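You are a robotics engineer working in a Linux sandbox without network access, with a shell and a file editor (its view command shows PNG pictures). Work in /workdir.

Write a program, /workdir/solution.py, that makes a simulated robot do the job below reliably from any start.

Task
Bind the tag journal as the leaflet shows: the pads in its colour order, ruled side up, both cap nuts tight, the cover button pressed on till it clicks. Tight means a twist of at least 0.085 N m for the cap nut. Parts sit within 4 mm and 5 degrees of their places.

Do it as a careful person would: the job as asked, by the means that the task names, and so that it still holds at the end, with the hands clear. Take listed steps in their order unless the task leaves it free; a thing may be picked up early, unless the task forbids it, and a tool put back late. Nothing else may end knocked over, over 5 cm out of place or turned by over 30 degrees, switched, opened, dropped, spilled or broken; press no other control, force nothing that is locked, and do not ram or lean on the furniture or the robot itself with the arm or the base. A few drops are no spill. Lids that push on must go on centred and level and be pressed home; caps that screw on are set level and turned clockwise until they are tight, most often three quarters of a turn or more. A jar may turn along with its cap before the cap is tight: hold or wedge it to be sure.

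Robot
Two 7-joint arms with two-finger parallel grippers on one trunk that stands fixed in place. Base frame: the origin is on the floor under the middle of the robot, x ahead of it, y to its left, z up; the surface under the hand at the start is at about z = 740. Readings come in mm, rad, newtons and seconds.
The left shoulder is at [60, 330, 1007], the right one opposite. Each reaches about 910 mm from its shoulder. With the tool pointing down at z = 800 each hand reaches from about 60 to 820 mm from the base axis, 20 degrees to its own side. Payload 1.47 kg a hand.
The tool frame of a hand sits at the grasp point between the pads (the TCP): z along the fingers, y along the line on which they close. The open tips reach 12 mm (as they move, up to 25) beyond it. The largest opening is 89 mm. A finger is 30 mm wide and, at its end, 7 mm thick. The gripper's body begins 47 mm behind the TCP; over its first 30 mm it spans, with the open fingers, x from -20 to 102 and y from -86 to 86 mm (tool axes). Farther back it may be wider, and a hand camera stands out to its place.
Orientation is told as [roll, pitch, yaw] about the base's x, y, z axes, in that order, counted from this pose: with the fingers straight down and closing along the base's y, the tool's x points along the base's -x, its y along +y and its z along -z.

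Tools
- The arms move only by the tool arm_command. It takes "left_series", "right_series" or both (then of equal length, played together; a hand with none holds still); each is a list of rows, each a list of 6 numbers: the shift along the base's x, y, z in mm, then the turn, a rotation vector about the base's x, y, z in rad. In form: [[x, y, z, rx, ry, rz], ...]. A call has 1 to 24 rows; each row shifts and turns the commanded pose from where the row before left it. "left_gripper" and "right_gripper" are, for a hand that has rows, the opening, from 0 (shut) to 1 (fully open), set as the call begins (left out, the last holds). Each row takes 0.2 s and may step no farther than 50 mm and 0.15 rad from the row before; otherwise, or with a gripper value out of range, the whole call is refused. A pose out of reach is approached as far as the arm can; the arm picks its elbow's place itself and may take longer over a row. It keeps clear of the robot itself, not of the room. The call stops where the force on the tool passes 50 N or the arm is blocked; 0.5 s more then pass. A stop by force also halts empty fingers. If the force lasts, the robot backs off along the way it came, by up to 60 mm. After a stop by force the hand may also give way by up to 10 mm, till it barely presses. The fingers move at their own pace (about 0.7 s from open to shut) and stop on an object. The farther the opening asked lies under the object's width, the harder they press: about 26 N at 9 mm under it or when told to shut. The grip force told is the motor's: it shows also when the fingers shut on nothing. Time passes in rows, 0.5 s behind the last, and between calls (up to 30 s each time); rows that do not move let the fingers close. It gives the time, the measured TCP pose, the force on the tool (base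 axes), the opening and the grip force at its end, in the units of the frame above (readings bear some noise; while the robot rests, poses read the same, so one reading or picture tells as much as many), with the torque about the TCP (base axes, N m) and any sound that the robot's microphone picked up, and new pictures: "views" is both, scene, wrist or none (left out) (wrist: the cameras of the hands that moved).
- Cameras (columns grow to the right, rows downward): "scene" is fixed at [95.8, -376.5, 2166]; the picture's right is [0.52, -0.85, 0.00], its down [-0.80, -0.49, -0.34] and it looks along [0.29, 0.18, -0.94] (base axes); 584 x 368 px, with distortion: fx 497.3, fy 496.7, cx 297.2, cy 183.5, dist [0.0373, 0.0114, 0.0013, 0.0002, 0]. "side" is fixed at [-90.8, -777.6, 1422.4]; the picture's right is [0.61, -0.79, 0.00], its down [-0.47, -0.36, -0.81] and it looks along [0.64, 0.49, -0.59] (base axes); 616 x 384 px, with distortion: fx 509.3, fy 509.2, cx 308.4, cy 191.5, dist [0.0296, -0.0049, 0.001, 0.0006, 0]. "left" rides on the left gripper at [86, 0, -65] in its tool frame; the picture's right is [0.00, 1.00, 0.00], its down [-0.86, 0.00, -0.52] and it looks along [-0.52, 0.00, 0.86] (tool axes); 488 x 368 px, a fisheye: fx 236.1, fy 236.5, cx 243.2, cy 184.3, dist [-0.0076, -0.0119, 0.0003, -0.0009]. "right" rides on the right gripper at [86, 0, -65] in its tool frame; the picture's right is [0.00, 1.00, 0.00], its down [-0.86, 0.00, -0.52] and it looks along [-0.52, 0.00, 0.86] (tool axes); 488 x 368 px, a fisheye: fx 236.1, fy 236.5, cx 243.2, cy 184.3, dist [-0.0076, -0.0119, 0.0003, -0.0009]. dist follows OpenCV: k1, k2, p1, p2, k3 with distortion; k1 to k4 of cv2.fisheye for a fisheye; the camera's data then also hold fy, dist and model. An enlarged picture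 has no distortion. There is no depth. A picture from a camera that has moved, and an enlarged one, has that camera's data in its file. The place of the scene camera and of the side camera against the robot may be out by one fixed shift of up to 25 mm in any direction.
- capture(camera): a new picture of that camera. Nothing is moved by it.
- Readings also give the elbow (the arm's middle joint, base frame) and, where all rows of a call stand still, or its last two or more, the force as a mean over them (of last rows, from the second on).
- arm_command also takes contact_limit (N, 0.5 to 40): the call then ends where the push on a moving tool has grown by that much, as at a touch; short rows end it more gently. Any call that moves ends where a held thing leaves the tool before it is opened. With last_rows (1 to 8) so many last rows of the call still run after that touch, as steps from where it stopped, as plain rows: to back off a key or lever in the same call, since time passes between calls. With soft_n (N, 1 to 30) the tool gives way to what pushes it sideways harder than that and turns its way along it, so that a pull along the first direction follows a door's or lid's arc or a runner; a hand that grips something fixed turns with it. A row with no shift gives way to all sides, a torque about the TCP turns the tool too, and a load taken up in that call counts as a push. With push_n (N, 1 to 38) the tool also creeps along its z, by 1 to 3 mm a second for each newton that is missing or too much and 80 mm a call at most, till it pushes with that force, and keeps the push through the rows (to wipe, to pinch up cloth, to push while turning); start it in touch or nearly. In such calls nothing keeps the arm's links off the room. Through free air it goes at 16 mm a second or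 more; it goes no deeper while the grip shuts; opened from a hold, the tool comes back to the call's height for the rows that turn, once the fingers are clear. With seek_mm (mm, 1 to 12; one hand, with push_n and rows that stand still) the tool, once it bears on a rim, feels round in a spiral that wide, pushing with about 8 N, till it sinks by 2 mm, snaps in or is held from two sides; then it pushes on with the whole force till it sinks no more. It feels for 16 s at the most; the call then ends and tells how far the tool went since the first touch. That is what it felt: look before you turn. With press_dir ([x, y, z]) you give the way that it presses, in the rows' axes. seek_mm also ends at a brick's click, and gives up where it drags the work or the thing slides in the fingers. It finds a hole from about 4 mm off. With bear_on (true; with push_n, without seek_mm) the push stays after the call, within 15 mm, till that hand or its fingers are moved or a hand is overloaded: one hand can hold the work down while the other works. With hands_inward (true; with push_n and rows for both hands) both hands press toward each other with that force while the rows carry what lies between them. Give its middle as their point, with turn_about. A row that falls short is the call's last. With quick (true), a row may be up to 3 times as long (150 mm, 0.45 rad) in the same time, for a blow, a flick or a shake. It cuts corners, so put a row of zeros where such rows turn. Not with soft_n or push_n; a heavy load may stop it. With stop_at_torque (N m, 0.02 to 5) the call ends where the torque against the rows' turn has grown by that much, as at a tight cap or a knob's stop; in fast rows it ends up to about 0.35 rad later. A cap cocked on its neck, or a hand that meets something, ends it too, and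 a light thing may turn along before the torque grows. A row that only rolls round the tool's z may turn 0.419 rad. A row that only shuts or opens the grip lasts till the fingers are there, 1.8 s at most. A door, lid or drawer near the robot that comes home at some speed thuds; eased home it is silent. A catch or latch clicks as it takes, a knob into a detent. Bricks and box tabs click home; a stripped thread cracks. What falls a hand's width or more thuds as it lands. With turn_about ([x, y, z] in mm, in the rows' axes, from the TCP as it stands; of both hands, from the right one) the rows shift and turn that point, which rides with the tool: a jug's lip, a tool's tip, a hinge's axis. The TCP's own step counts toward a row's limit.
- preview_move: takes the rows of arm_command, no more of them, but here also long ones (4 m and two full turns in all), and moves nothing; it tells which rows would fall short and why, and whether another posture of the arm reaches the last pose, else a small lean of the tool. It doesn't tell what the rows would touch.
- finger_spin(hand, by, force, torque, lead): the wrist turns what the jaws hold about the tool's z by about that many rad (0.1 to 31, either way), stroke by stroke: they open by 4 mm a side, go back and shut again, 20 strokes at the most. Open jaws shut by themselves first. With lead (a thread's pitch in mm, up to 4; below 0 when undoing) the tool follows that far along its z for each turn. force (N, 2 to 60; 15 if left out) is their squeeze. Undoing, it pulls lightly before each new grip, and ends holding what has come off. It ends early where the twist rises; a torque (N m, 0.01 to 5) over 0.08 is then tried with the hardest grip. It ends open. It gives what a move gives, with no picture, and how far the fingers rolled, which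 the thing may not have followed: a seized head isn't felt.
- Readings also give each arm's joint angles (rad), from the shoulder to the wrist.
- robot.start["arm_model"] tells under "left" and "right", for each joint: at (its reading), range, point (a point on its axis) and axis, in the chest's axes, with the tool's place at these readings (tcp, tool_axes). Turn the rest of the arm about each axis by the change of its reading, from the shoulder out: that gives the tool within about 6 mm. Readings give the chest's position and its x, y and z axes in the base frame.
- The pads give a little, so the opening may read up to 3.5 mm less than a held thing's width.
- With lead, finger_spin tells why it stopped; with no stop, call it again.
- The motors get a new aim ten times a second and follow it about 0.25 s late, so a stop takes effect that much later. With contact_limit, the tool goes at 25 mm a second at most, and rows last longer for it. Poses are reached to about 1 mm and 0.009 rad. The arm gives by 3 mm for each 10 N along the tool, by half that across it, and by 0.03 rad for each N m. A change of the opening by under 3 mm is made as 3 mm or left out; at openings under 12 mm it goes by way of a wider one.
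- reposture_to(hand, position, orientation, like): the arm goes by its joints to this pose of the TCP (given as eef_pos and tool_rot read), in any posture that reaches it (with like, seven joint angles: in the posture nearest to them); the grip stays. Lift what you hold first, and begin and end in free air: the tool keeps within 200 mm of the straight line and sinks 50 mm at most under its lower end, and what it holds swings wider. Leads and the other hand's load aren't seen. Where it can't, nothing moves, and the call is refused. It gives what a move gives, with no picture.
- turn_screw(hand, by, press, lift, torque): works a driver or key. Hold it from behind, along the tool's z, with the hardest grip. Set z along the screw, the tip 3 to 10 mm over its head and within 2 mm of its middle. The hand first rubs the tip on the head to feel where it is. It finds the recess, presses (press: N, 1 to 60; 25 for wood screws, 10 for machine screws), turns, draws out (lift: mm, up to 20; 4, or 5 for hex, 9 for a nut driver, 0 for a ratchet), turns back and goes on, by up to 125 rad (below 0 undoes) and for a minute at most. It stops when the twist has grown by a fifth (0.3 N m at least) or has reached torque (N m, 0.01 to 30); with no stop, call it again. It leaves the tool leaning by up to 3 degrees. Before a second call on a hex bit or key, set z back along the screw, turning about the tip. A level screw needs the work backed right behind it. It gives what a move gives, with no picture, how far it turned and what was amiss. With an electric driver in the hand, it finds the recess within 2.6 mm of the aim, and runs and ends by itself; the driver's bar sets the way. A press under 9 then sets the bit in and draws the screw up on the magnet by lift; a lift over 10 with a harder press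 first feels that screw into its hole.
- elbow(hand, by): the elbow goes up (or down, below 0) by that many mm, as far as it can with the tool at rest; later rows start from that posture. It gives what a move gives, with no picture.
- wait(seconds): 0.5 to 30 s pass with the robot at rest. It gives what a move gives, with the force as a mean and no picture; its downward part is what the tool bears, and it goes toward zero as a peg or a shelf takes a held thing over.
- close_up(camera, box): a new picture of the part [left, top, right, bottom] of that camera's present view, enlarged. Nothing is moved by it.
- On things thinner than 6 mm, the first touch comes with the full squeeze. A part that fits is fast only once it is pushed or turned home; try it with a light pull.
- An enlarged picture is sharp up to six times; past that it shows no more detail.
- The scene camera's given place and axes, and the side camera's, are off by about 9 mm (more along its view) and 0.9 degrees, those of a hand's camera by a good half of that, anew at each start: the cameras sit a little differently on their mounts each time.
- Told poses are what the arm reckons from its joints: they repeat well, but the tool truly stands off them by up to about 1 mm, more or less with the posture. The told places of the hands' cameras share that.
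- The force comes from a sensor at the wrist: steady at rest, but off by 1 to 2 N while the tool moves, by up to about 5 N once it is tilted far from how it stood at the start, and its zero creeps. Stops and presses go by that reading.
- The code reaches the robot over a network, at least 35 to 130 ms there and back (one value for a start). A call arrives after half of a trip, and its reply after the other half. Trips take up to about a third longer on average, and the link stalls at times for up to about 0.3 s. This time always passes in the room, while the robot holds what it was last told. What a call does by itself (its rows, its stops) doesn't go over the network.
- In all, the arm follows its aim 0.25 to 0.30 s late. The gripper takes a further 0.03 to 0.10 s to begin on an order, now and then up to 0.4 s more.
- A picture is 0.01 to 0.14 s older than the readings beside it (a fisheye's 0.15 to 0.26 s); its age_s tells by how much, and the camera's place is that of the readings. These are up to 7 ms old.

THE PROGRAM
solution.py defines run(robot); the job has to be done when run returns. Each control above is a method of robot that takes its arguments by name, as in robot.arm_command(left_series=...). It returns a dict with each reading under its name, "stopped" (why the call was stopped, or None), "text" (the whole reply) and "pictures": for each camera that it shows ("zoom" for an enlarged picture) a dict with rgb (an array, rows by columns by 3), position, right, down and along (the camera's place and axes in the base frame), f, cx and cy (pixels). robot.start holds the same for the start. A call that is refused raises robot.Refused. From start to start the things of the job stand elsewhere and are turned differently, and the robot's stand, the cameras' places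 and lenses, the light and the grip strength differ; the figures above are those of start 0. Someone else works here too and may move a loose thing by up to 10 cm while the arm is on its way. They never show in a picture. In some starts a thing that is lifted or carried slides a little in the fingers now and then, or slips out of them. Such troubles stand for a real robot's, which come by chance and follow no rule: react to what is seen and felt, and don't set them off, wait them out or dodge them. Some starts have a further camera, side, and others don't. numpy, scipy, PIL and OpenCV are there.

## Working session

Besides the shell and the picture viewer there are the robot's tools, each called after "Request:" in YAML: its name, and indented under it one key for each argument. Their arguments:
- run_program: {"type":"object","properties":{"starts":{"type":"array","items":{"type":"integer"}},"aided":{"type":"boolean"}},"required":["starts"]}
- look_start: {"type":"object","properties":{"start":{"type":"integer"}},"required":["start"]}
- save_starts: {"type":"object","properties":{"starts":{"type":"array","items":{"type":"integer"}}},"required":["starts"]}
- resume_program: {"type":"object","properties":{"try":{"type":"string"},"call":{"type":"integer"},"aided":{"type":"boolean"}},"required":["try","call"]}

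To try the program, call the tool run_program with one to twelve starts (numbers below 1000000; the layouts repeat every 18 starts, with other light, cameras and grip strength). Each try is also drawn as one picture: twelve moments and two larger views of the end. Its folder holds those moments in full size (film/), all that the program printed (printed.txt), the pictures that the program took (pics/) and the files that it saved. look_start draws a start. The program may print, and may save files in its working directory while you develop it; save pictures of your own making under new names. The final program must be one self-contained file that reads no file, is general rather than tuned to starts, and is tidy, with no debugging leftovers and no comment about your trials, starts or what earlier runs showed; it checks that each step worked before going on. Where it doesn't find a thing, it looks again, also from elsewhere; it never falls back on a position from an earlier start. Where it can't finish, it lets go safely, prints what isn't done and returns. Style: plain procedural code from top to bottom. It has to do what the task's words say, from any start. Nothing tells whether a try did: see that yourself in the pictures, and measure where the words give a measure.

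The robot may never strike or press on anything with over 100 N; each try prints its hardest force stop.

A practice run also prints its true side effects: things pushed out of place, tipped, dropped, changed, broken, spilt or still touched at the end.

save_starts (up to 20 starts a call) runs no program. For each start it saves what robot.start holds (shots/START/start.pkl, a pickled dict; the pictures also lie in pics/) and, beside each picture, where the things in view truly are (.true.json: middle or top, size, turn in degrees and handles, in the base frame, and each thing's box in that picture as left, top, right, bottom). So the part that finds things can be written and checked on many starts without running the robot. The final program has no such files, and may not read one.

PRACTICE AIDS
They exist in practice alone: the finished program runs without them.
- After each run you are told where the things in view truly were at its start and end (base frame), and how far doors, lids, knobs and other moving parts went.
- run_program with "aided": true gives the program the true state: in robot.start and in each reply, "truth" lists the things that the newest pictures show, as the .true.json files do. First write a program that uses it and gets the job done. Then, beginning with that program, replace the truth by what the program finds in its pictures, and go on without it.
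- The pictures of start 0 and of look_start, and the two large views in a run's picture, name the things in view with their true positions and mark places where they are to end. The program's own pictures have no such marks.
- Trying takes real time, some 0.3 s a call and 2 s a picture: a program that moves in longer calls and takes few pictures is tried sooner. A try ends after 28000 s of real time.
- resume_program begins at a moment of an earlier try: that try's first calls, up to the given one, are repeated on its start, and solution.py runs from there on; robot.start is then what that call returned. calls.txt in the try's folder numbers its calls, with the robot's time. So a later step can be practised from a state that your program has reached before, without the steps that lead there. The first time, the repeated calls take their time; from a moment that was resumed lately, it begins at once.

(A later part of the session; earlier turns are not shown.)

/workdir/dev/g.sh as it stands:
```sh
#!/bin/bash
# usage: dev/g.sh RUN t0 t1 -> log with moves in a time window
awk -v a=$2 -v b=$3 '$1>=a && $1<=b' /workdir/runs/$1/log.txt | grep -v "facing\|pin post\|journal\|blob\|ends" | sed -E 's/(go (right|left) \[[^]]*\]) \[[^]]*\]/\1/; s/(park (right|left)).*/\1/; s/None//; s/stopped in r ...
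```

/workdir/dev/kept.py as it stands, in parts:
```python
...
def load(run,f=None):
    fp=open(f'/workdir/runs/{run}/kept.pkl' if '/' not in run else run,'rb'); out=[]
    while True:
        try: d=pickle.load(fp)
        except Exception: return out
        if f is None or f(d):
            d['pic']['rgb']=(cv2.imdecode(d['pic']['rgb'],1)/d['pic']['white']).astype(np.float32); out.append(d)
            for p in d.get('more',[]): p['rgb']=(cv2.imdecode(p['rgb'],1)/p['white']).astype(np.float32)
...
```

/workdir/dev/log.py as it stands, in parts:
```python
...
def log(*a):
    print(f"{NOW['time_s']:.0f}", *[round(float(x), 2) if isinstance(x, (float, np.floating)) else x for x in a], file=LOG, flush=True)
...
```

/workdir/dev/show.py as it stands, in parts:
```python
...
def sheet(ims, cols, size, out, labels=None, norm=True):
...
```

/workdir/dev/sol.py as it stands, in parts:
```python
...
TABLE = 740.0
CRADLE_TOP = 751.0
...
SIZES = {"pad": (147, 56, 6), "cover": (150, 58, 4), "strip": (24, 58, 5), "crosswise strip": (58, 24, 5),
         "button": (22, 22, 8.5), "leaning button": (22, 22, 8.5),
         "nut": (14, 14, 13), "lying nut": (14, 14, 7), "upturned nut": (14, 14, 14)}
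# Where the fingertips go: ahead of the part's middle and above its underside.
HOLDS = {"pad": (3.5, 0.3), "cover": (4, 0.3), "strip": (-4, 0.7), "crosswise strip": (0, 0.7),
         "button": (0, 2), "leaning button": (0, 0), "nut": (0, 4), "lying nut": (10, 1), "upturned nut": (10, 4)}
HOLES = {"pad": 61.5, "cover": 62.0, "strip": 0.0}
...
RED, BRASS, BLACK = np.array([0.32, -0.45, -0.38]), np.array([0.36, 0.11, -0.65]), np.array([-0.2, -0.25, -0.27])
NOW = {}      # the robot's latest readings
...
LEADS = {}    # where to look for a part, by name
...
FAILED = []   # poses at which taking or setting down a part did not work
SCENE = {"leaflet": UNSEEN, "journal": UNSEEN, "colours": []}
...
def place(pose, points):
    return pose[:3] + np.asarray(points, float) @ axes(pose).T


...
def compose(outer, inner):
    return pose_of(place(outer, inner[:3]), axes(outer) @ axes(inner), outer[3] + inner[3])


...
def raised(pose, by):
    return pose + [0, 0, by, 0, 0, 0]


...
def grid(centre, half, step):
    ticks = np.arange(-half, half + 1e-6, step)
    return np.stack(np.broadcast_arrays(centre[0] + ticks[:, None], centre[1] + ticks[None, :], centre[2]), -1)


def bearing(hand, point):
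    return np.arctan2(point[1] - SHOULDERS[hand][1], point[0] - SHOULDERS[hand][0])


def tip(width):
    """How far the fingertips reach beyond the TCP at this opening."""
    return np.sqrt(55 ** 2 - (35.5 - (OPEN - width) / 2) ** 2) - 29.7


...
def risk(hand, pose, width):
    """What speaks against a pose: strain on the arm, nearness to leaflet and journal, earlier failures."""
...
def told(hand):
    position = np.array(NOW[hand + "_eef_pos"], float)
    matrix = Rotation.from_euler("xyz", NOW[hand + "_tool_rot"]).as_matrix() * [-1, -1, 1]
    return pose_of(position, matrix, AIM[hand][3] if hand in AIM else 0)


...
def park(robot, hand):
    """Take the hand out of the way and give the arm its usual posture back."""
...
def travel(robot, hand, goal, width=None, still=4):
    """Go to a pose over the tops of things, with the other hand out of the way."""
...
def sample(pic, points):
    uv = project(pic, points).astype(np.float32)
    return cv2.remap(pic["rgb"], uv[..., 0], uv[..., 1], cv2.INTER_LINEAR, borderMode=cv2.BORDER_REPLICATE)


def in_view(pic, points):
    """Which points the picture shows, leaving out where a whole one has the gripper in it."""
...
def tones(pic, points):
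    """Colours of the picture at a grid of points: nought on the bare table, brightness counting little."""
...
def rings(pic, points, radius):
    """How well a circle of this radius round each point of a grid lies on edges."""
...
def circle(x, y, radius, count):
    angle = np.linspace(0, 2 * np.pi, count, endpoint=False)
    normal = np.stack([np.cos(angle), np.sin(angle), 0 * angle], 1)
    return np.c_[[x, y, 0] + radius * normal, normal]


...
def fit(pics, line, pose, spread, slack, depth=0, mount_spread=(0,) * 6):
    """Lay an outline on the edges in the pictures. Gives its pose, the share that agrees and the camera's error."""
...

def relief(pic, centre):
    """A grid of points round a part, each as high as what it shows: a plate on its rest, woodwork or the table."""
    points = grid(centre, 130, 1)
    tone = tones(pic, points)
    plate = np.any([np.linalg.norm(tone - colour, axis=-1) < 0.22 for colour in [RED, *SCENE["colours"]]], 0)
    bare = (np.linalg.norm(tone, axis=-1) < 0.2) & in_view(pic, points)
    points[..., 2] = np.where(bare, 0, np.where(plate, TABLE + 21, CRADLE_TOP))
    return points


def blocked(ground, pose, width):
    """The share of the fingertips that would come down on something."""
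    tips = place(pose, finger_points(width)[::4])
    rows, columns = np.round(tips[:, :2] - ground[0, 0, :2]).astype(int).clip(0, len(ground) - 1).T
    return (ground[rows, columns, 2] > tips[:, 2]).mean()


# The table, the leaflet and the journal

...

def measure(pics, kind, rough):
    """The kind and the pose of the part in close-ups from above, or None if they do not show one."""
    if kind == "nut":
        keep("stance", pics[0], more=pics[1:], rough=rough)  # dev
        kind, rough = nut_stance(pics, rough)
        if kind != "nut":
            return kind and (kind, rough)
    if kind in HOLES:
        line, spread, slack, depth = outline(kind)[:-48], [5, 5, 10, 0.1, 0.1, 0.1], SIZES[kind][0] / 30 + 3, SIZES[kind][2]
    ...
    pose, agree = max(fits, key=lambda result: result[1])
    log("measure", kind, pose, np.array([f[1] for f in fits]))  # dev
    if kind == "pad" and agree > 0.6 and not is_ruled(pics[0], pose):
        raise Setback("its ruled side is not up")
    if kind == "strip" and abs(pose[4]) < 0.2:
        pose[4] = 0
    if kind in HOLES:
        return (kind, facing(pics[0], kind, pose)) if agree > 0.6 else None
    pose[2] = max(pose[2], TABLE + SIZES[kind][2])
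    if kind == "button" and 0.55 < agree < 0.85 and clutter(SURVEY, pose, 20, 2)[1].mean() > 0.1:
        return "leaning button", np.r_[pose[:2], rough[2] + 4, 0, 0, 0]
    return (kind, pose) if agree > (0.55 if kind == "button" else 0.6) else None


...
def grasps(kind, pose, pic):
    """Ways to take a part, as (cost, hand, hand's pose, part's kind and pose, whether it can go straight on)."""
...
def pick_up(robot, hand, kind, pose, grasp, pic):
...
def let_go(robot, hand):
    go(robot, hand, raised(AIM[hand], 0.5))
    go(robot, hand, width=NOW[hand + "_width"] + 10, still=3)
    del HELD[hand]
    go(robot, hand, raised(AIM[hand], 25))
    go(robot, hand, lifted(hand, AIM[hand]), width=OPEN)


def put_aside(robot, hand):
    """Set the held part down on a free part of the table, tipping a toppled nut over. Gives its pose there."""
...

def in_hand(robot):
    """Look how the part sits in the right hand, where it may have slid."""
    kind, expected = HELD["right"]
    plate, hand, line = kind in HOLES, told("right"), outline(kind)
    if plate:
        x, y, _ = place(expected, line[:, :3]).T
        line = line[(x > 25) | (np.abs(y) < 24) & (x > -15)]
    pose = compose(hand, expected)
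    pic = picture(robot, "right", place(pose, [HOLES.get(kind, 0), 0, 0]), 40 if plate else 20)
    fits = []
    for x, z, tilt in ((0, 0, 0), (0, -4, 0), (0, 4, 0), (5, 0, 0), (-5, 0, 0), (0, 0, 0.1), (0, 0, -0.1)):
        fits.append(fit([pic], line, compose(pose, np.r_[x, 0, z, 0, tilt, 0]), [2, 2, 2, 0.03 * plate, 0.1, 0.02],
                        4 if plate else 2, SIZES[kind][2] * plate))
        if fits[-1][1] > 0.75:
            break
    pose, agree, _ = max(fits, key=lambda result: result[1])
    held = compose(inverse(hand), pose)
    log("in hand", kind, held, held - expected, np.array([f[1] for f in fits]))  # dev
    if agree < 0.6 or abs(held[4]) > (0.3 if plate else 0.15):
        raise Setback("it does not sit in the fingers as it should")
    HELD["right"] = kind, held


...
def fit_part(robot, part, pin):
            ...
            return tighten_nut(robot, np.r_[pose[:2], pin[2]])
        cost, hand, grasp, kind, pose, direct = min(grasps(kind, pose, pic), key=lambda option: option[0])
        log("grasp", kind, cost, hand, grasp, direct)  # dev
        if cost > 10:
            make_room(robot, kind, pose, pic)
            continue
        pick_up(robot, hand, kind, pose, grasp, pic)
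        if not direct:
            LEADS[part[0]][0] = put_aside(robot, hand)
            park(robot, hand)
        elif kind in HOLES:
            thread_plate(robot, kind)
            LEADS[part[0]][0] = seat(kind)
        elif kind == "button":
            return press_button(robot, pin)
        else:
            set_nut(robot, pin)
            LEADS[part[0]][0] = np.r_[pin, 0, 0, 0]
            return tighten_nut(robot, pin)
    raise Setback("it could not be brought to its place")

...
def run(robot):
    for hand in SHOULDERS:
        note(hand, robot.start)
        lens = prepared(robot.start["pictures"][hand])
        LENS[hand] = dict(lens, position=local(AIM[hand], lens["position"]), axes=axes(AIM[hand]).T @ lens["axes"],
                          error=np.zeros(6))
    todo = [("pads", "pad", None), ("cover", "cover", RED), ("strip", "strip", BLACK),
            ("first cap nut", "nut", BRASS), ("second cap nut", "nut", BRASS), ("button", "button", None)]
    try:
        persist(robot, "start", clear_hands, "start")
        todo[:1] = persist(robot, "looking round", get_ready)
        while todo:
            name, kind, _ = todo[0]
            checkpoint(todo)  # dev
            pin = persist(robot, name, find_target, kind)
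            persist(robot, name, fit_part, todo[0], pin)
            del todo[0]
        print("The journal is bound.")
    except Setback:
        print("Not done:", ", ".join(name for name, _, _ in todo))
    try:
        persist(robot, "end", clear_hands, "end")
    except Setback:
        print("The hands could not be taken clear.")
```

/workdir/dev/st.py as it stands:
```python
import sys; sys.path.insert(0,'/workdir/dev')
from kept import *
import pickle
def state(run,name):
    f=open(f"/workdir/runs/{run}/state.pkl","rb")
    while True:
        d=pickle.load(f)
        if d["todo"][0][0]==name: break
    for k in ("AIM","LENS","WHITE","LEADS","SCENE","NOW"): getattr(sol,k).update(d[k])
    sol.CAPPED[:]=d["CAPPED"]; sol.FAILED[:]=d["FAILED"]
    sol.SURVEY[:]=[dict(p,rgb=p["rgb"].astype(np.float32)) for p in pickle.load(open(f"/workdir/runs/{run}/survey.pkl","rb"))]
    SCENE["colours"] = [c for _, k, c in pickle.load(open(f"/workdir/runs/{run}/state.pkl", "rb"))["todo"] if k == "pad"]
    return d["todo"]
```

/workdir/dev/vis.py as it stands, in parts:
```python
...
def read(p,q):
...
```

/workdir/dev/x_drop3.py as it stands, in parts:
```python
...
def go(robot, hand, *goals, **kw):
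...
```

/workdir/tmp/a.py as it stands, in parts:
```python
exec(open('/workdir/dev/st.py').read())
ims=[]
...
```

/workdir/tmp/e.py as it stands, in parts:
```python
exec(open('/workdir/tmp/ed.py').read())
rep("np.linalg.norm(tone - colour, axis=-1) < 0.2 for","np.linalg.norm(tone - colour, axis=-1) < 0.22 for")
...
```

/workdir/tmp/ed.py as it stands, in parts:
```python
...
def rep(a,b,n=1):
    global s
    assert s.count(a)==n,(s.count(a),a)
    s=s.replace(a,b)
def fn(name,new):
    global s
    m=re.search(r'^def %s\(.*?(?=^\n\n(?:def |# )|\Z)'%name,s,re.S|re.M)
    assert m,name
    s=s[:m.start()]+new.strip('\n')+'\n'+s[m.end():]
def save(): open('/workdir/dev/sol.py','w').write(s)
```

View /workdir/tmp/m1.png

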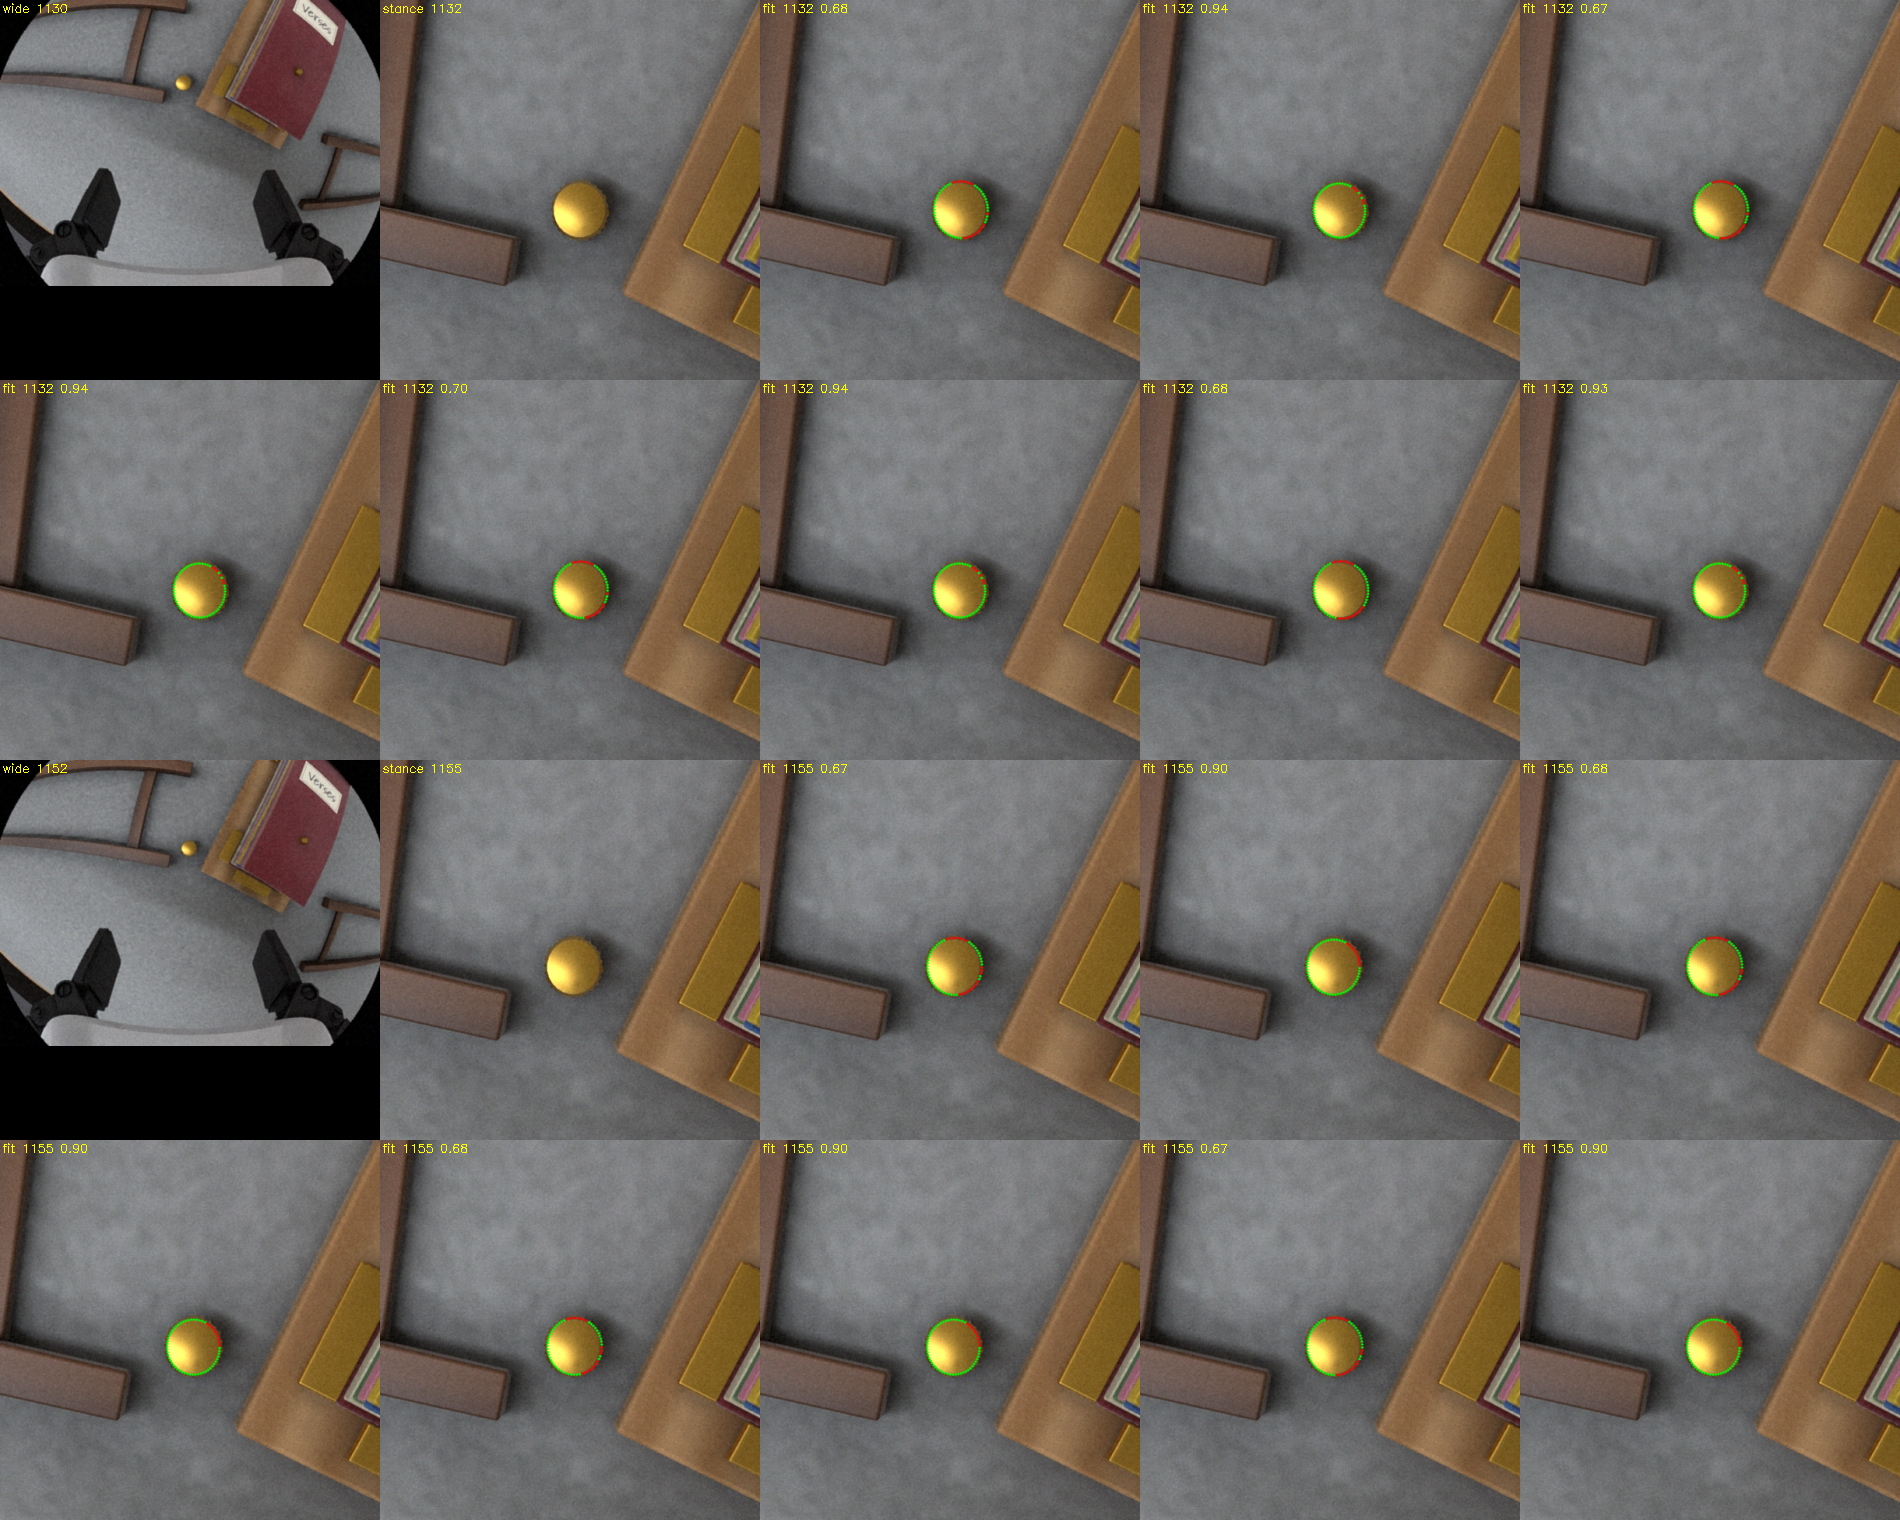

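View /workdir/tmp/m.png

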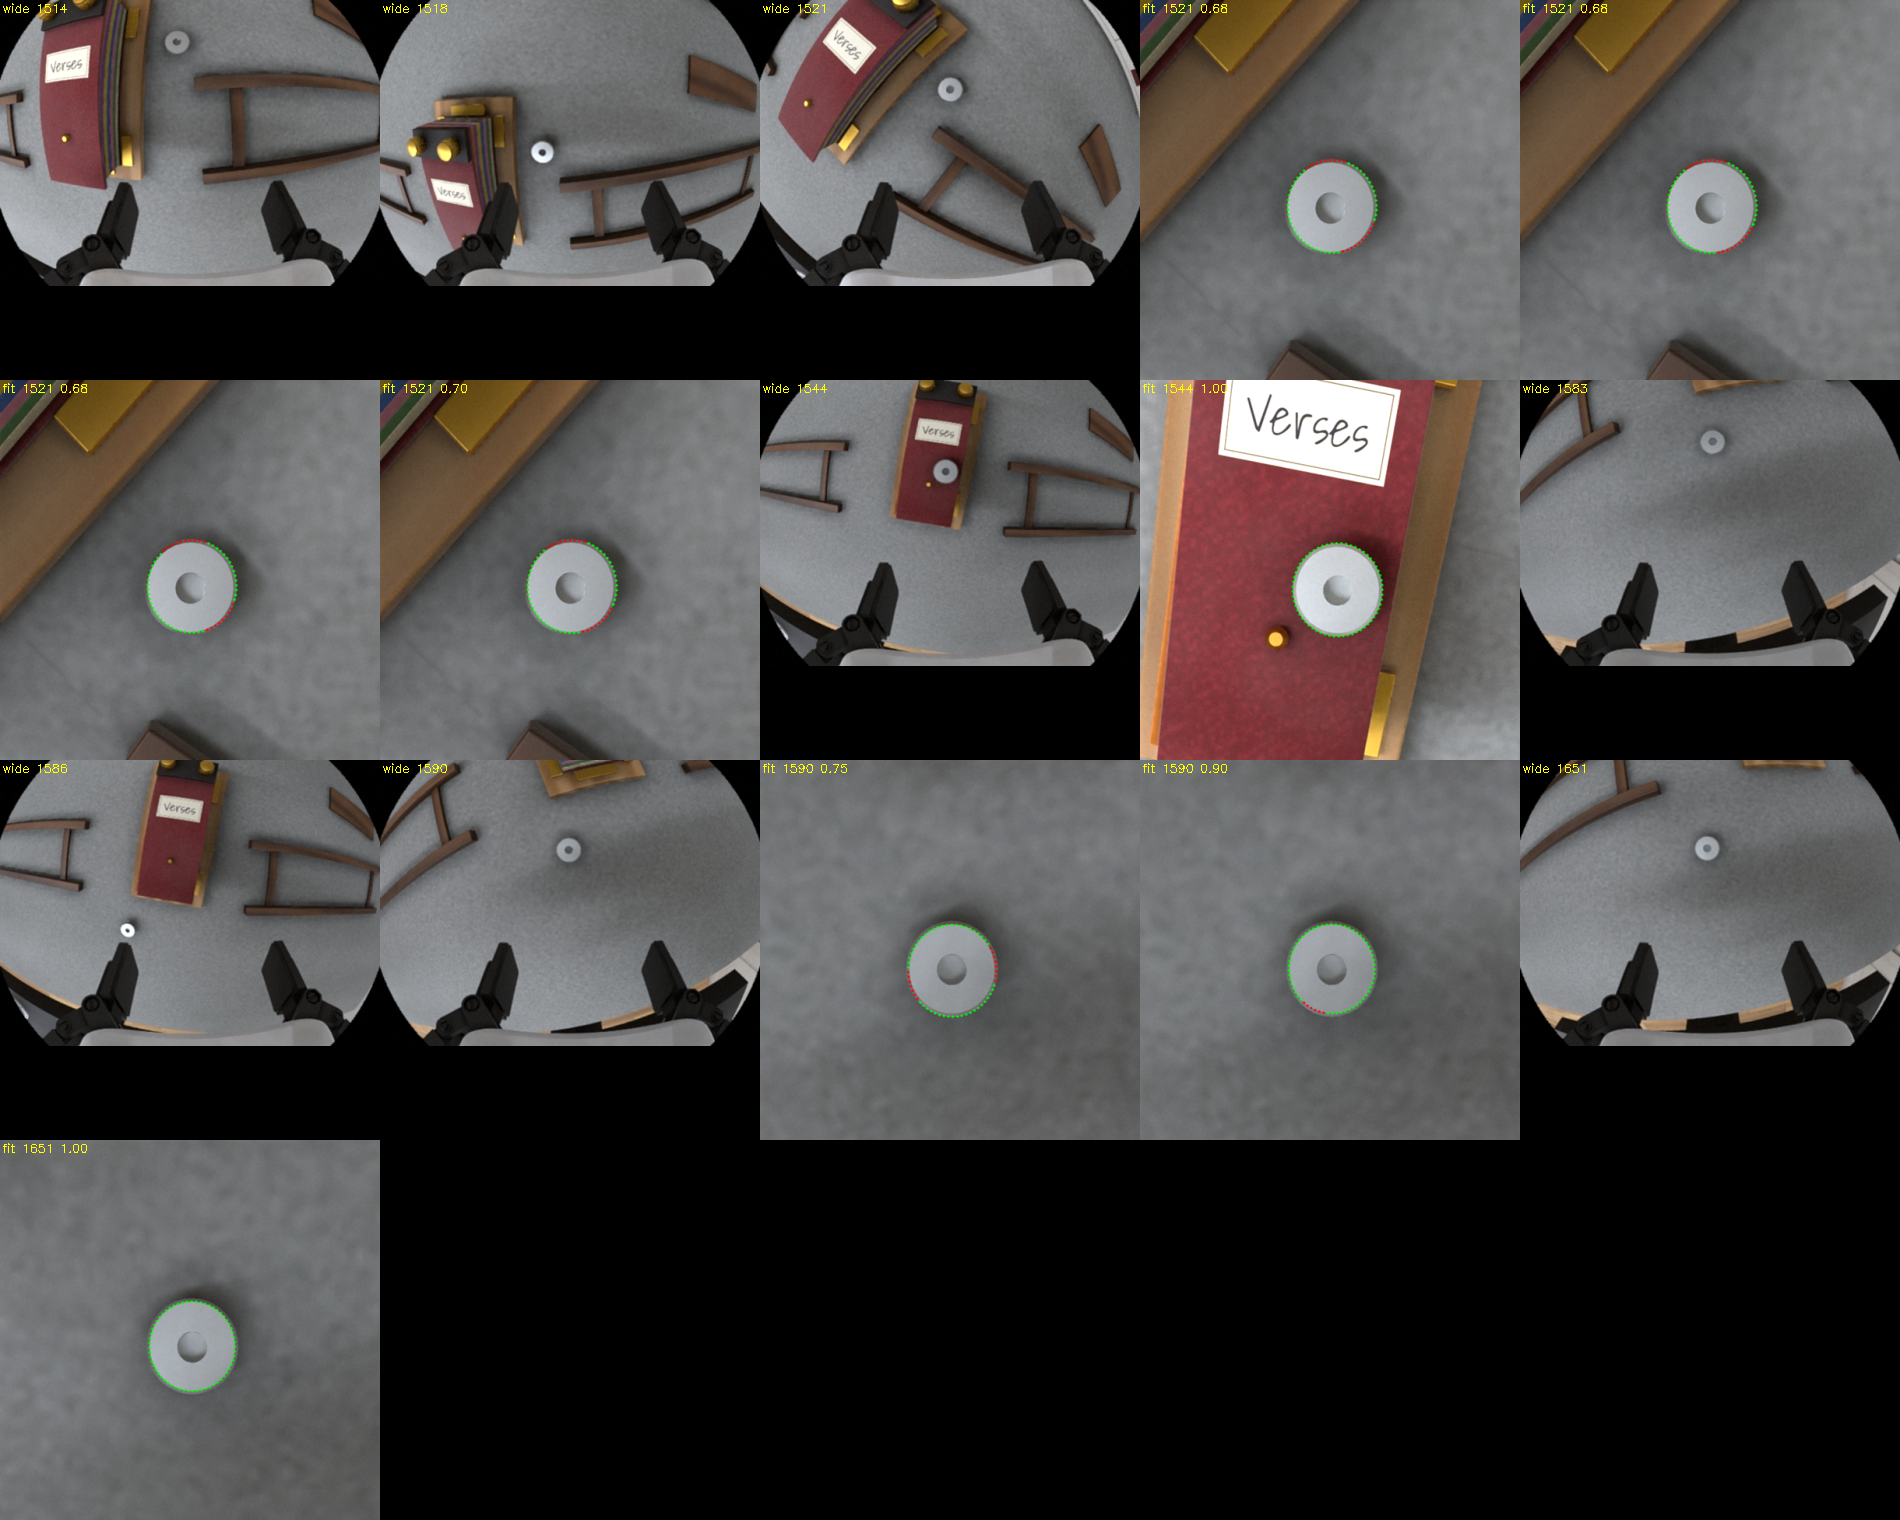

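```bash
cd /workdir; cat > tmp/r.py <<'E'
exec(open('/workdir/dev/st.py').read())
ims=[]
for run,part,t,c in (("040_start9","button",1507,[617,-278,747]),("040_start9","button",1576,[560.8,-275,747]),("040_start13","second cap nut",1130,[586.2,-83.4,752]),("040_start13","second cap nut",1152,[586.2,-83.4,752])):
    state(run,part)
    d=load(run,lambda d:d['tag']=='wide' and abs(d['t']-t)<1.5)[0]
    pic=d['pic']; c=np.array(c+[0,0,0.])
    g=relief(pic,c); pts=grid(c,130,1); tone=tones(pic,pts)
    rgb=np.clip(sample(pic,pts)*1.1,0,255).astype(np.uint8)
    n=np.linalg.norm(tone,axis=-1); warm=tone@[1,0,-1]
    f=lambda a:np.repeat(np.clip(a,0,255).astype(np.uint8)[...,None],3,-1)
    ims+= [x[70:-70,70:-70] for x in (rgb,f((g[...,2]>0)*255),f(n*600),f(warm*600+60))]
sheet(ims,4,360,'/workdir/tmp/m.png',None,norm=False)
E
python3 tmp/r.py; cat dev/show.py
```

```text
import sys, pickle, numpy as np, cv2
from PIL import Image
def sheet(ims, cols, size, out, labels=None, norm=True):
    T=[]
    for k,i in enumerate(ims):
        i = np.asarray(i, np.float32)
        if i.ndim==2: i=np.dstack([i]*3)
        if norm: i = i * (125/max(np.median(i),1))
        h = int(size*i.shape[0]/i.shape[1]); i = cv2.resize(np.clip(i,0,255).astype(np.uint8),(size,h),interpolation=cv2.INTER_AREA)
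        if labels: cv2.putText(i,str(labels[k]),(2,12),cv2.FONT_HERSHEY_SIMPLEX,0.4,(255,255,0),1)
        T.append(i)
    H=max(t.shape[0] for t in T); M=np.zeros((H*((len(T)+cols-1)//cols),size*cols,3),np.uint8)
    for k,t in enumerate(T): M[k//cols*H:k//cols*H+t.shape[0],k%cols*size:(k%cols+1)*size]=t
    Image.fromarray(M).save(out)
```

View /workdir/tmp/m.png

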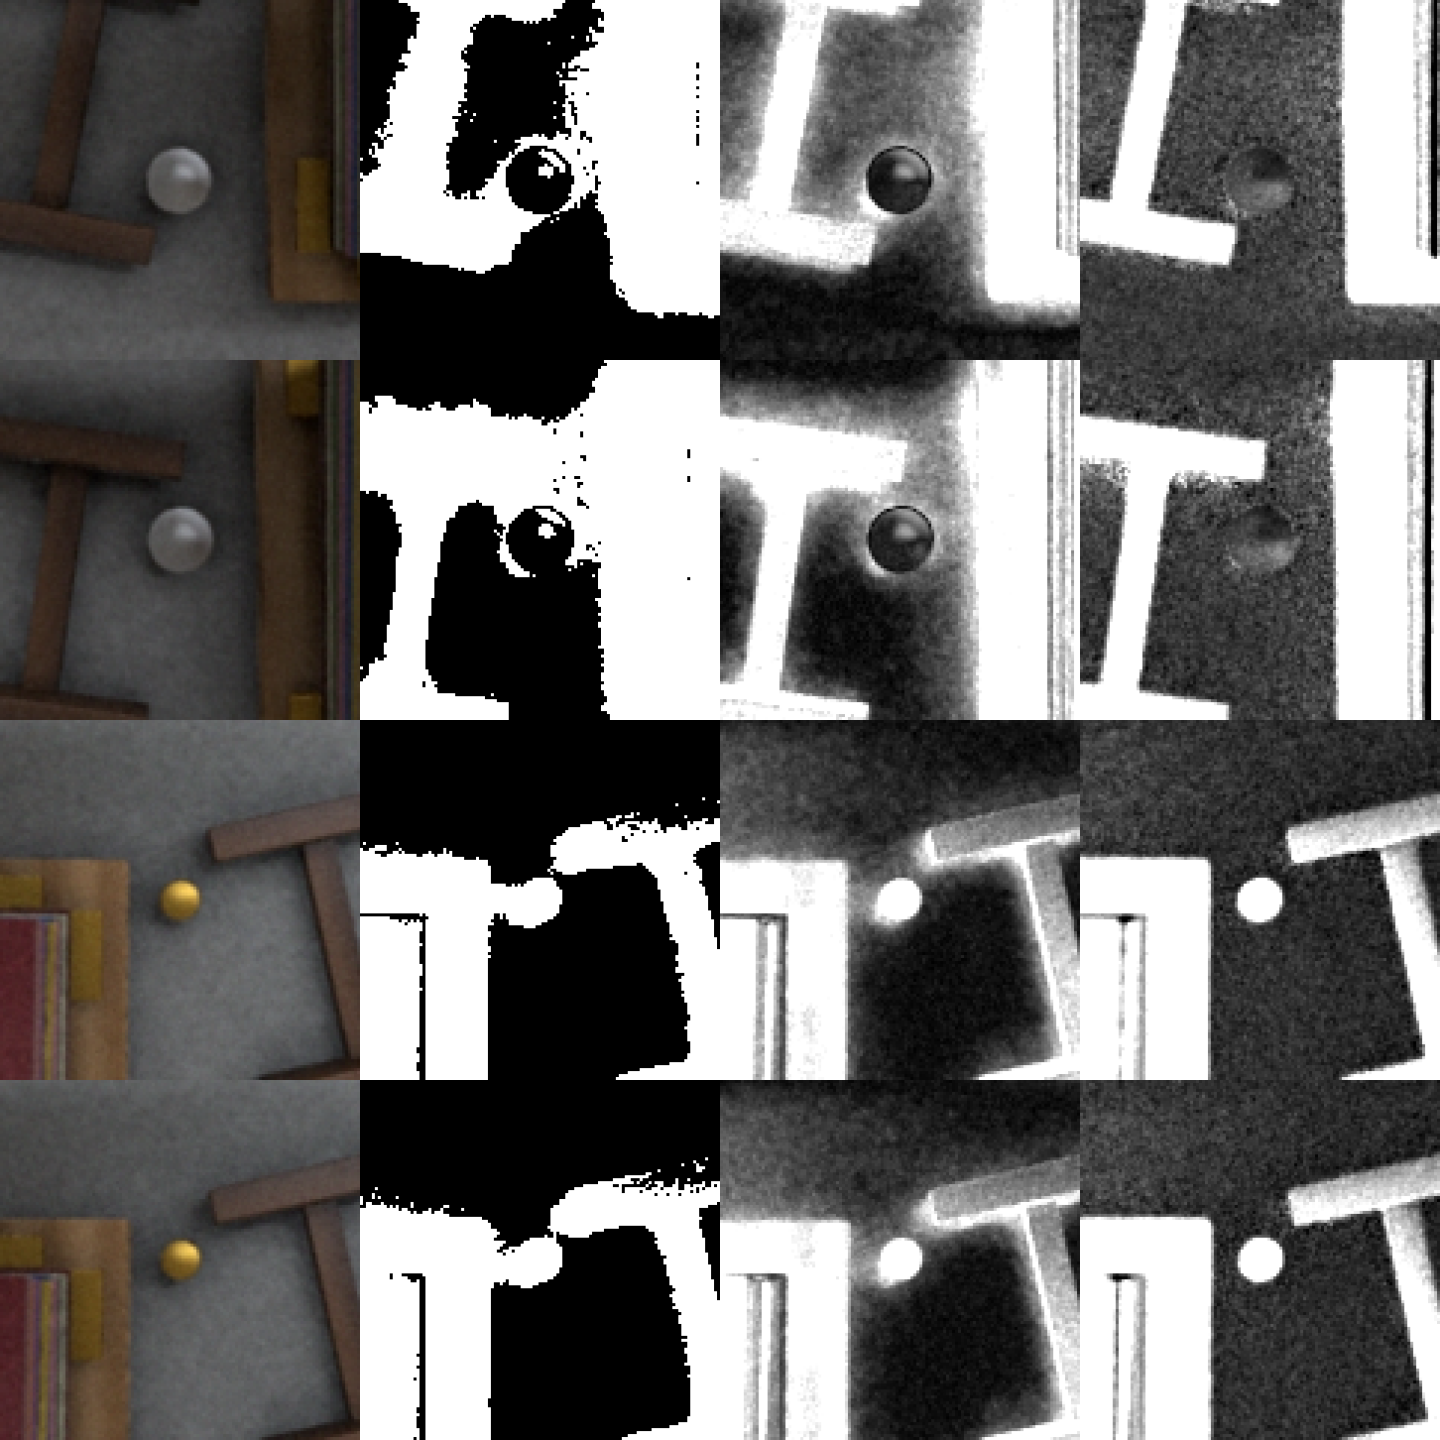

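```bash
cd /workdir; cp dev/sol.py dev/sol_v5.py; cat tmp/ed.py; dev/g.sh 040_start9 660 800 130 | grep -v " go \|park"; cat > tmp/r2.py <<'E'
exec(open('/workdir/dev/st.py').read())
import glob
rows=[]
for run in sorted(glob.glob('/workdir/runs/0[23-4]*_start*/kept.pkl')):
    name=run.split('/')[-2]
    if int(name[:3])<26: continue
    try: D=load(name,lambda d:d['tag']=='fit' and len(d['line'])==60 and abs(np.linalg.norm(d['line'][0,:2])-10.85)<0.01 and d['agree'].mean()>0.5)
    except Exception as e: print(name,e); continue
    last=None
    for d in D:
        if last is not None and abs(d['t']-last)<1: continue
        last=d['t']
        pts=grid(d['end'],8,0.2); sc=rings(d['pic'],pts,3.5)[30:-30,30:-30]
        rows.append((sc.max(),name,d['t'],d['agree'].mean(),d))
rows.sort(key=lambda r:-r[0])
for r in rows: print(f"{r[0]:.2f} {r[1]} {r[2]:.0f} {r[3]:.2f}",end=' | ')
pickle.dump([r[4] for r in rows[:30]],open('/workdir/tmp/btn.pkl','wb'))
E
python3 tmp/r2.py
```

```text
import re
s=open('/workdir/dev/sol.py').read()
def rep(a,b,n=1):
    global s
    assert s.count(a)==n,(s.count(a),a)
    s=s.replace(a,b)
def fn(name,new):
    global s
    m=re.search(r'^def %s\(.*?(?=^\n\n(?:def |# )|\Z)'%name,s,re.S|re.M)
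    assert m,name
    s=s[:m.start()]+new.strip('\n')+'\n'+s[m.end():]
def save(): open('/workdir/dev/sol.py','w').write(s)
671 pick crosswise strip right 616.28 73.99 765.58 0.99 0.01 0 0.48 23.9
673 DROP crosswise strip 533 46.3 803.9 0.9 0.01 0 
675 SETBACK strip forced drop
686 inspect strip 532.84 46.18 756 array 531.7 55.32 756 0.84 0.68 array 499.13 -26.96 756 0.26 0.23 array 552.27 -83.53 756 -1.52
689 measure strip 530.36 54.85 754.32 0.9 0.21 0.32 0.88 
689 grasp strip 0.18 right 521.18 57.2 770.48 0.9 0.21 0.32 True
696 pick strip right 521.18 57.2 770.48 0.9 0.21 0.32 2.52 70.4
700 SETBACK strip the fingers did not close on it
711 inspect strip 530.36 54.85 756 array 532.64 55.42 756 0.84 0.68 array 496.64 -20 756 0.31 0.23 array 551.5 -28.58 756 0.26 0.1
714 measure strip 530.38 54.76 754.06 0.9 0.23 0.31 0.86 
714 grasp crosswise strip 1.42 right 522.55 54.35 773.44 0.74 0.3 0.24 False
722 pick crosswise strip right 522.55 54.35 773.44 0.74 0.3 0.24 0.76 24.5
727 aside right 380.6 -40.41 765.22 0.7 0 0 0.68
742 inspect strip 380 -40 756. array 382.29 -41.14 756 0.84 0.86 
745 measure strip 381.05 -40.82 741.79 0.86 0.09 0 0.91 
745 grasp strip 0.18 right 383.68 -43.84 758.98 2.28 0 0 True
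754 pick strip right 383.68 -43.84 758.98 2.28 0 0 0.02 58.0
758 SETBACK strip stopped in row 19 right hand : the held thing left the tool
767 inspect strip 616.6 -196.7 810 array 598.31 -175.56 810 0.21 0.75 array 622.31 -259.56 756 -1.52 0.4 array 557.17 -259.56 756 
771 inspect strip 381.05 -40.82 756 
774 inspect strip 598.31 -175.56 810 array 597.17 -173.27 810 0.21 0.8 array 597.17 -241.84 810 -1.57 0.32 array 556.03 -258.99 75
776 measure strip 597.86 -175.1 807.95 0.21 0 0.09 0.88 
776 grasp strip 1.52 right 594.29 -177.56 826.16 0.21 0 0.09 True
784 pick strip right 594.29 -177.56 826.16 0.21 0 0.09 0.36 49.3
786 SETBACK strip the fingers did not close on it
795 inspect strip 597.86 -175.1 810 array 560.71 -140.24 756 -1.57 0.74 array 596.71 -241.39 810 -1.52 0.33 array 622.43 -277.39 7
798 inspect strip 560.71 -140.24 756 array 557.86 -137.96 756 -1.57 0.84 array 551 -271.67 756 -1.52 0.07 
0.80 040_start14 1590 0.75 | 0.77 036_start5 2230 1.00 | 0.70 040_start14 1544 1.00 | 0.67 040_start14 1842 1.00 | 0.65 036_start5 2500 1.00 | 0.61 036_start5 2447 1.00 | 0.61 036_start5 2390 1.00 | 0.61 036_start5 2608 1.00 | 0.61 036_start5 2194 1.00 | 0.59 040_start14 1957 1.00 | 0.59 040_start14 1714 1.00 | 0.58 040_start14 1521 0.68 | 0.58 036_start5 2335 1.00 | 0.57 040_start14 1771 1.00 | 0.56 036_start5 2276 1.00 | 0.56 040_start14 1651 1.00 | 0.55 040_start14 1899 1.00 | 0.54 036_start5 2554 1.00 | 0.43 033_start28 1694 0.53 | 0.42 040_start11 1494 0.92 | 0.38 026_start21 954 0.83 | 0.38 036_start6 1369 0.98 | 0.36 040_start8 1275 1.00 | 0.36 040_start10 1507 0.88 | 0.35 026_start43 868 1.00 | 0.33 036_start7 1214 1.00 | 0.33 033_start35 1377 1.00 | 0.32 040_start9 1598 0.95 | 0.32 040_start15 1386 1.00 | 0.31 036_start7 1232 0.97 | 0.31 040_start9 1720 0.95 | 0.30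 040_start9 1699 1.00 | 0.30 033_start30 2203 0.98 | 0.30 040_start9 1659 0.98 | 0.30 040_start9 1640 0.97 | 0.29 040_start9 1679 0.93 | 0.29 040_start9 1576 1.00 | 0.29 040_start9 1620 0.97 | 0.29 040_start8 1254 1.00 | 0.29 036_start7 1196 0.98 | 0.29 036_start5 2169 0.93 | 0.27 040_start12 1236 1.00 | 0.26 036_start4 1065 1.00 | 0.26 026_start34 899 0.98 | 0.26 040_start9 1528 1.00 | 0.24 036_start4 1047 1.00 | 0.24 026_start26 1055 1.00 | 0.24 036_start5 2214 0.55 | 0.24 033_start28 1597 0.97 | 0.24 026_start43 847 0.95 | 0.23 036_start7 1258 0.95 | 0.23 040_start14 1494 1.00 | 0.23 040_start10 1535 0.97 | 0.22 040_start9 1550 1.00 | 0.22 040_start9 1507 1.00 | 0.22 036_start3 1046 1.00 | 0.22 029_start34 1992 0.97 | 0.22 036_start4 1087 1.00 | 0.22 026_start28 1039 0.97 | 0.21 040_start15 1368 1.00 | 0.21 036_start7 1160 1.00 | 0.20 036_start7 1180 1.00 | 0.19 033_start28 1781 0.53 | 0.19 029_start34 2017 1.00 | 0.19 033_start28 1698 0.53 | 0.17 033_start34 1320 1.00 | 0.17 026_start27 968 1.00 | 0.17 026_start21 901 1.00 | 0.16 040_start11 1450 1.00 | 0.15 040_start10 1489 0.95 | 0.15 036_start3 1026 1.00 | 0.15 026_start51 1010 1.00 | 0.15 040_start11 1469 0.87 | 0.14 029_start34 1965 1.00 | 0.14 033_start34 1298 1.00 | 0.13 040_start9 1486 1.00 | 0.13 026_start34 870 1.00 | 0.13 026_start29 913 1.00 | 0.13 033_start34 1276 1.00 | 0.11 040_start10 1461 1.00 | 0.11 026_start43 820 0.73 | 0.10 036_start7 1137 0.80 | 0.10 026_start28 1015 1.00 | 0.10 033_start35 1358 1.00 | 0.10 036_start6 1347 1.00 | 0.09 026_start35 884 0.98 | 0.09 040_start12 1215 1.00 | 0.09 033_start28 1570 1.00 | 
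```

```bash
cd /workdir; cat > tmp/r2.py <<'E'
exec(open('/workdir/dev/st.py').read())
import glob,os
if not os.path.exists('/workdir/tmp/btn_all.pkl'):
  rows=[]
  for run in sorted(glob.glob('/workdir/runs/0[1-4]*_start*/kept.pkl')):
    name=run.split('/')[-2]
    if int(name[:3])<20: continue
    try: D=load(name,lambda d:d['tag']=='fit' and len(d['line'])==60 and abs(np.linalg.norm(d['line'][0,:2])-10.85)<0.01 and d['agree'].mean()>0.5)
    except Exception as e: print(name,e); continue
    last=None
    for d in D:
        if last is not None and abs(d['t']-last)<1: continue
        last=d['t']; d['name']=name; rows.append(d)
  pickle.dump(rows,open('/workdir/tmp/btn_all.pkl','wb'))
rows=pickle.load(open('/workdir/tmp/btn_all.pkl','rb'))
out=[]
for d in rows:
    up=(d['name']=='040_start14' and d['t']>1515) or (d['name']=='036_start5' and d['t']>2180 and abs(d['t']-2214)>2)
    f=[]
    for half,step in ((8,.2),(16,.2),(12,.15),(14,.1)):
        pts=grid(d['end'],half,step); n=int((half-1.5)/step); f.append(rings(d['pic'],pts,3.5)[n:-n,n:-n].max())
    p,ag,_=fit([d['pic']],circle(0,0,3.5,40),d['end'],[1,1,0,0,0,0],2); f.append(ag)
    pts=grid(d['end'],8,0.2); L=cv2.GaussianBlur(np.log(sample(d['pic'],pts).mean(-1)+2),(0,0),1.5); g=np.hypot(*np.gradient(L)); r=np.linalg.norm(pts-d['end'][:3],axis=-1)
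    f.append(g[abs(r-3.5)<0.6].mean()/g[abs(r-6)<1].mean())
    out.append([up]+f)
out=np.array(out)
print(len(out),out[:,0].sum())
for k in range(1,out.shape[1]):
    print(k,np.sort(out[out[:,0]==1,k])[:4],np.sort(out[out[:,0]==0,k])[-5:])
E
python3 tmp/r2.py
```

```text
148 18.0
1 [0.54 0.55 0.56 0.56] [0.32 0.32 0.33 0.34 0.43]
2 [0.52 0.52 0.52 0.53] [0.48 0.48 0.49 0.49 0.49]
3 [0.52 0.53 0.55 0.55] [0.26 0.26 0.26 0.27 0.39]
4 [0.5  0.51 0.52 0.54] [0.31 0.31 0.31 0.32 0.38]
5 [0.78 0.78 0.8  0.8 ] [0.72 0.75 0.75 0.78 0.78]
6 [16.28 18.69 20.01 22.97] [1.95 2.   2.01 2.08 2.36]
```

```bash
cd /workdir; cat > tmp/e1.py <<'E'
exec(open('/workdir/tmp/ed.py').read())
rep('''"button": (22, 22, 8.5), "leaning button": (22, 22, 8.5),
''','''"button": (22, 22, 8.5), "leaning button": (22, 22, 8.5), "upturned button": (22, 22, 10),
''')
rep('''         "button": (0, 2), "leaning button": (0, 0), "nut": (0, 4), "lying nut": (10, 1), "upturned nut": (10, 4)}''',
'''         "button": (0, 2), "leaning button": (0, 0), "upturned button": (0, 2),
         "nut": (0, 4), "lying nut": (10, 1), "upturned nut": (10, 4)}''')
fn('relief','''
def relief(pic, centre):
    """A grid of points round a part, each as high as what it shows: a plate on its rest, woodwork or the table."""
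    points = grid(centre, 130, 1)
    tone = cv2.blur(tones(pic, points), (3, 3))
    plate = np.any([np.linalg.norm(tone - colour, axis=-1) < 0.22 for colour in [RED, *SCENE["colours"]]], 0)
    bare = (np.ptp(tone, axis=-1) < 0.15) & in_view(pic, points)
    points[..., 2] = np.where(bare, 0, np.where(plate, TABLE + 21, CRADLE_TOP))
    return points
''')
fn('blocked','''
def blocked(ground, pose, width):
    """Nought if the fingertips come down freely; near one if they would meet something over a large part."""
    across = [side * (width / 2 + thick) for side in (-1, 1) for thick in (0, 3, 6, 9, 13)]
    tips = place(pose, list(itertools.product(np.linspace(-16, 16, 9), across, [-tip(width)])))
    rows, columns = np.round(tips[:, :2] - ground[0, 0, :2]).astype(int).clip(0, len(ground) - 1).T
    return np.sqrt((ground[rows, columns, 2] > tips[:, 2]).mean())
''')
rep('''def measure(pics, kind, rough):''','''def shows_socket(pic, pose):
    """Whether a sharp edge runs round the middle of the button's face."""
    points = grid(pose, 8, 0.2)
    light = cv2.GaussianBlur(np.log(sample(pic, points).mean(-1) + 2), (0, 0), 1.5)
    slope, radius = np.hypot(*np.gradient(light)), np.linalg.norm(points - pose[:3], axis=-1)
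    return slope[np.abs(radius - 3.5) < 0.6].mean() > 6 * slope[np.abs(radius - 6) < 1].mean()


def measure(pics, kind, rough):''')
rep('''    pose[2] = max(pose[2], TABLE + SIZES[kind][2])
''','''    if kind == "button" and agree > 0.55 and shows_socket(pics[0], pose):
        kind = "upturned button"
    pose[2] = max(pose[2], TABLE + SIZES[kind][2])
''')
rep('''    return (kind, pose) if agree > (0.55 if kind == "button" else 0.6) else None''',
'''    return (kind, pose) if agree > (0.6 if kind == "nut" else 0.55) else None''')
rep('''def in_hand(robot):''','''def turn_over(robot, hand, button):
    """Turn an upturned button in two quarter turns, taking a new hold while it stands on its edge."""
    hold, options = np.r_[10.5, 0, tip(22) - 4, 0, 0, 0], []
    for turn in (-1.9, -1.3, -0.7, 0.7, 1.3, 1.9):
        steep, level = (compose(np.r_[button[:2], TABLE + height, bearing(hand, button) + turn, tilt, 0], hold)
                        for height, tilt in ((6.5, 1.1), (11.5, -0.3)))
        options.append((risk(hand, steep, 34) + risk(hand, level, 34), steep, level))
    _, steep, level = min(options, key=lambda option: option[0])
    for rise in (0, 4.5):
        pick_up(robot, hand, "upturned button", button, raised(steep, rise), None)
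        travel(robot, hand, raised(level, 15), still=1)
        go(robot, hand, raised(level, -2), touch=3)
        log("turn over", told(hand) - level, NOW[hand + "_width"])  # dev
        let_go(robot, hand)


def in_hand(robot):''')
rep('''            LEADS[part[0]][0] = put_aside(robot, hand)
            park(robot, hand)
''','''            LEADS[part[0]][0] = put_aside(robot, hand)
            if kind == "upturned button":
                turn_over(robot, hand, LEADS[part[0]][0])
            park(robot, hand)
''')
save()
E
python3 tmp/e1.py; cat > tmp/r.py <<'E'
exec(open('/workdir/dev/st.py').read())
ims=[]
for run,part,t,c,kind in (("040_start9","button",1507,[617.2,-278.6,748.5],"button"),("040_start9","button",1576,[560.8,-275,748.5],"button"),("040_start13","second cap nut",1130,[586.2,-83.4,753],"nut"),("040_start13","second cap nut",1177,[587.2,-82.7,753],"nut")):
    state(run,part); FAILED.clear()
    d=load(run,lambda d:d['tag']=='wide' and abs(d['t']-t)<1.5)[0]
    pic=d['pic']; c=np.array(c+[0,0,0.])
    g=relief(pic,c); pts=grid(c,130,1)
    G=sorted(grasps(kind,c,pic),key=lambda o:o[0])
    for o in G[:5]:
        rgb=np.clip(sample(pic,pts)*1.6,0,255).astype(np.uint8); rgb[g[...,2]>0,2]=160
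        rgb=cv2.resize(rgb[70:-70,70:-70],None,fx=3,fy=3)
        w=SIZES[kind][1]+12
        for s in (-1,1):
          for th in (7,14):
            q=place(o[2],[[-15,s*w/2,-tip(w)],[15,s*w/2,-tip(w)],[15,s*(w/2+th),-tip(w)],[-15,s*(w/2+th),-tip(w)]])
            cv2.polylines(rgb,[((q[:,:2]-c[:2]+60.5)*3)[:,::-1].astype(np.int32)],True,(0,255,0))
        cv2.putText(rgb,f"{o[0]:.2f} {o[1]} b={blocked(g,o[2],w):.2f} t={o[2][4]:.2f}",(5,20),0,0.6,(255,255,0))
        ims.append(rgb)
sheet(ims,5,300,'/workdir/tmp/m.png',None,norm=False)
E
python3 tmp/r.py
```

```text
(no output)
```

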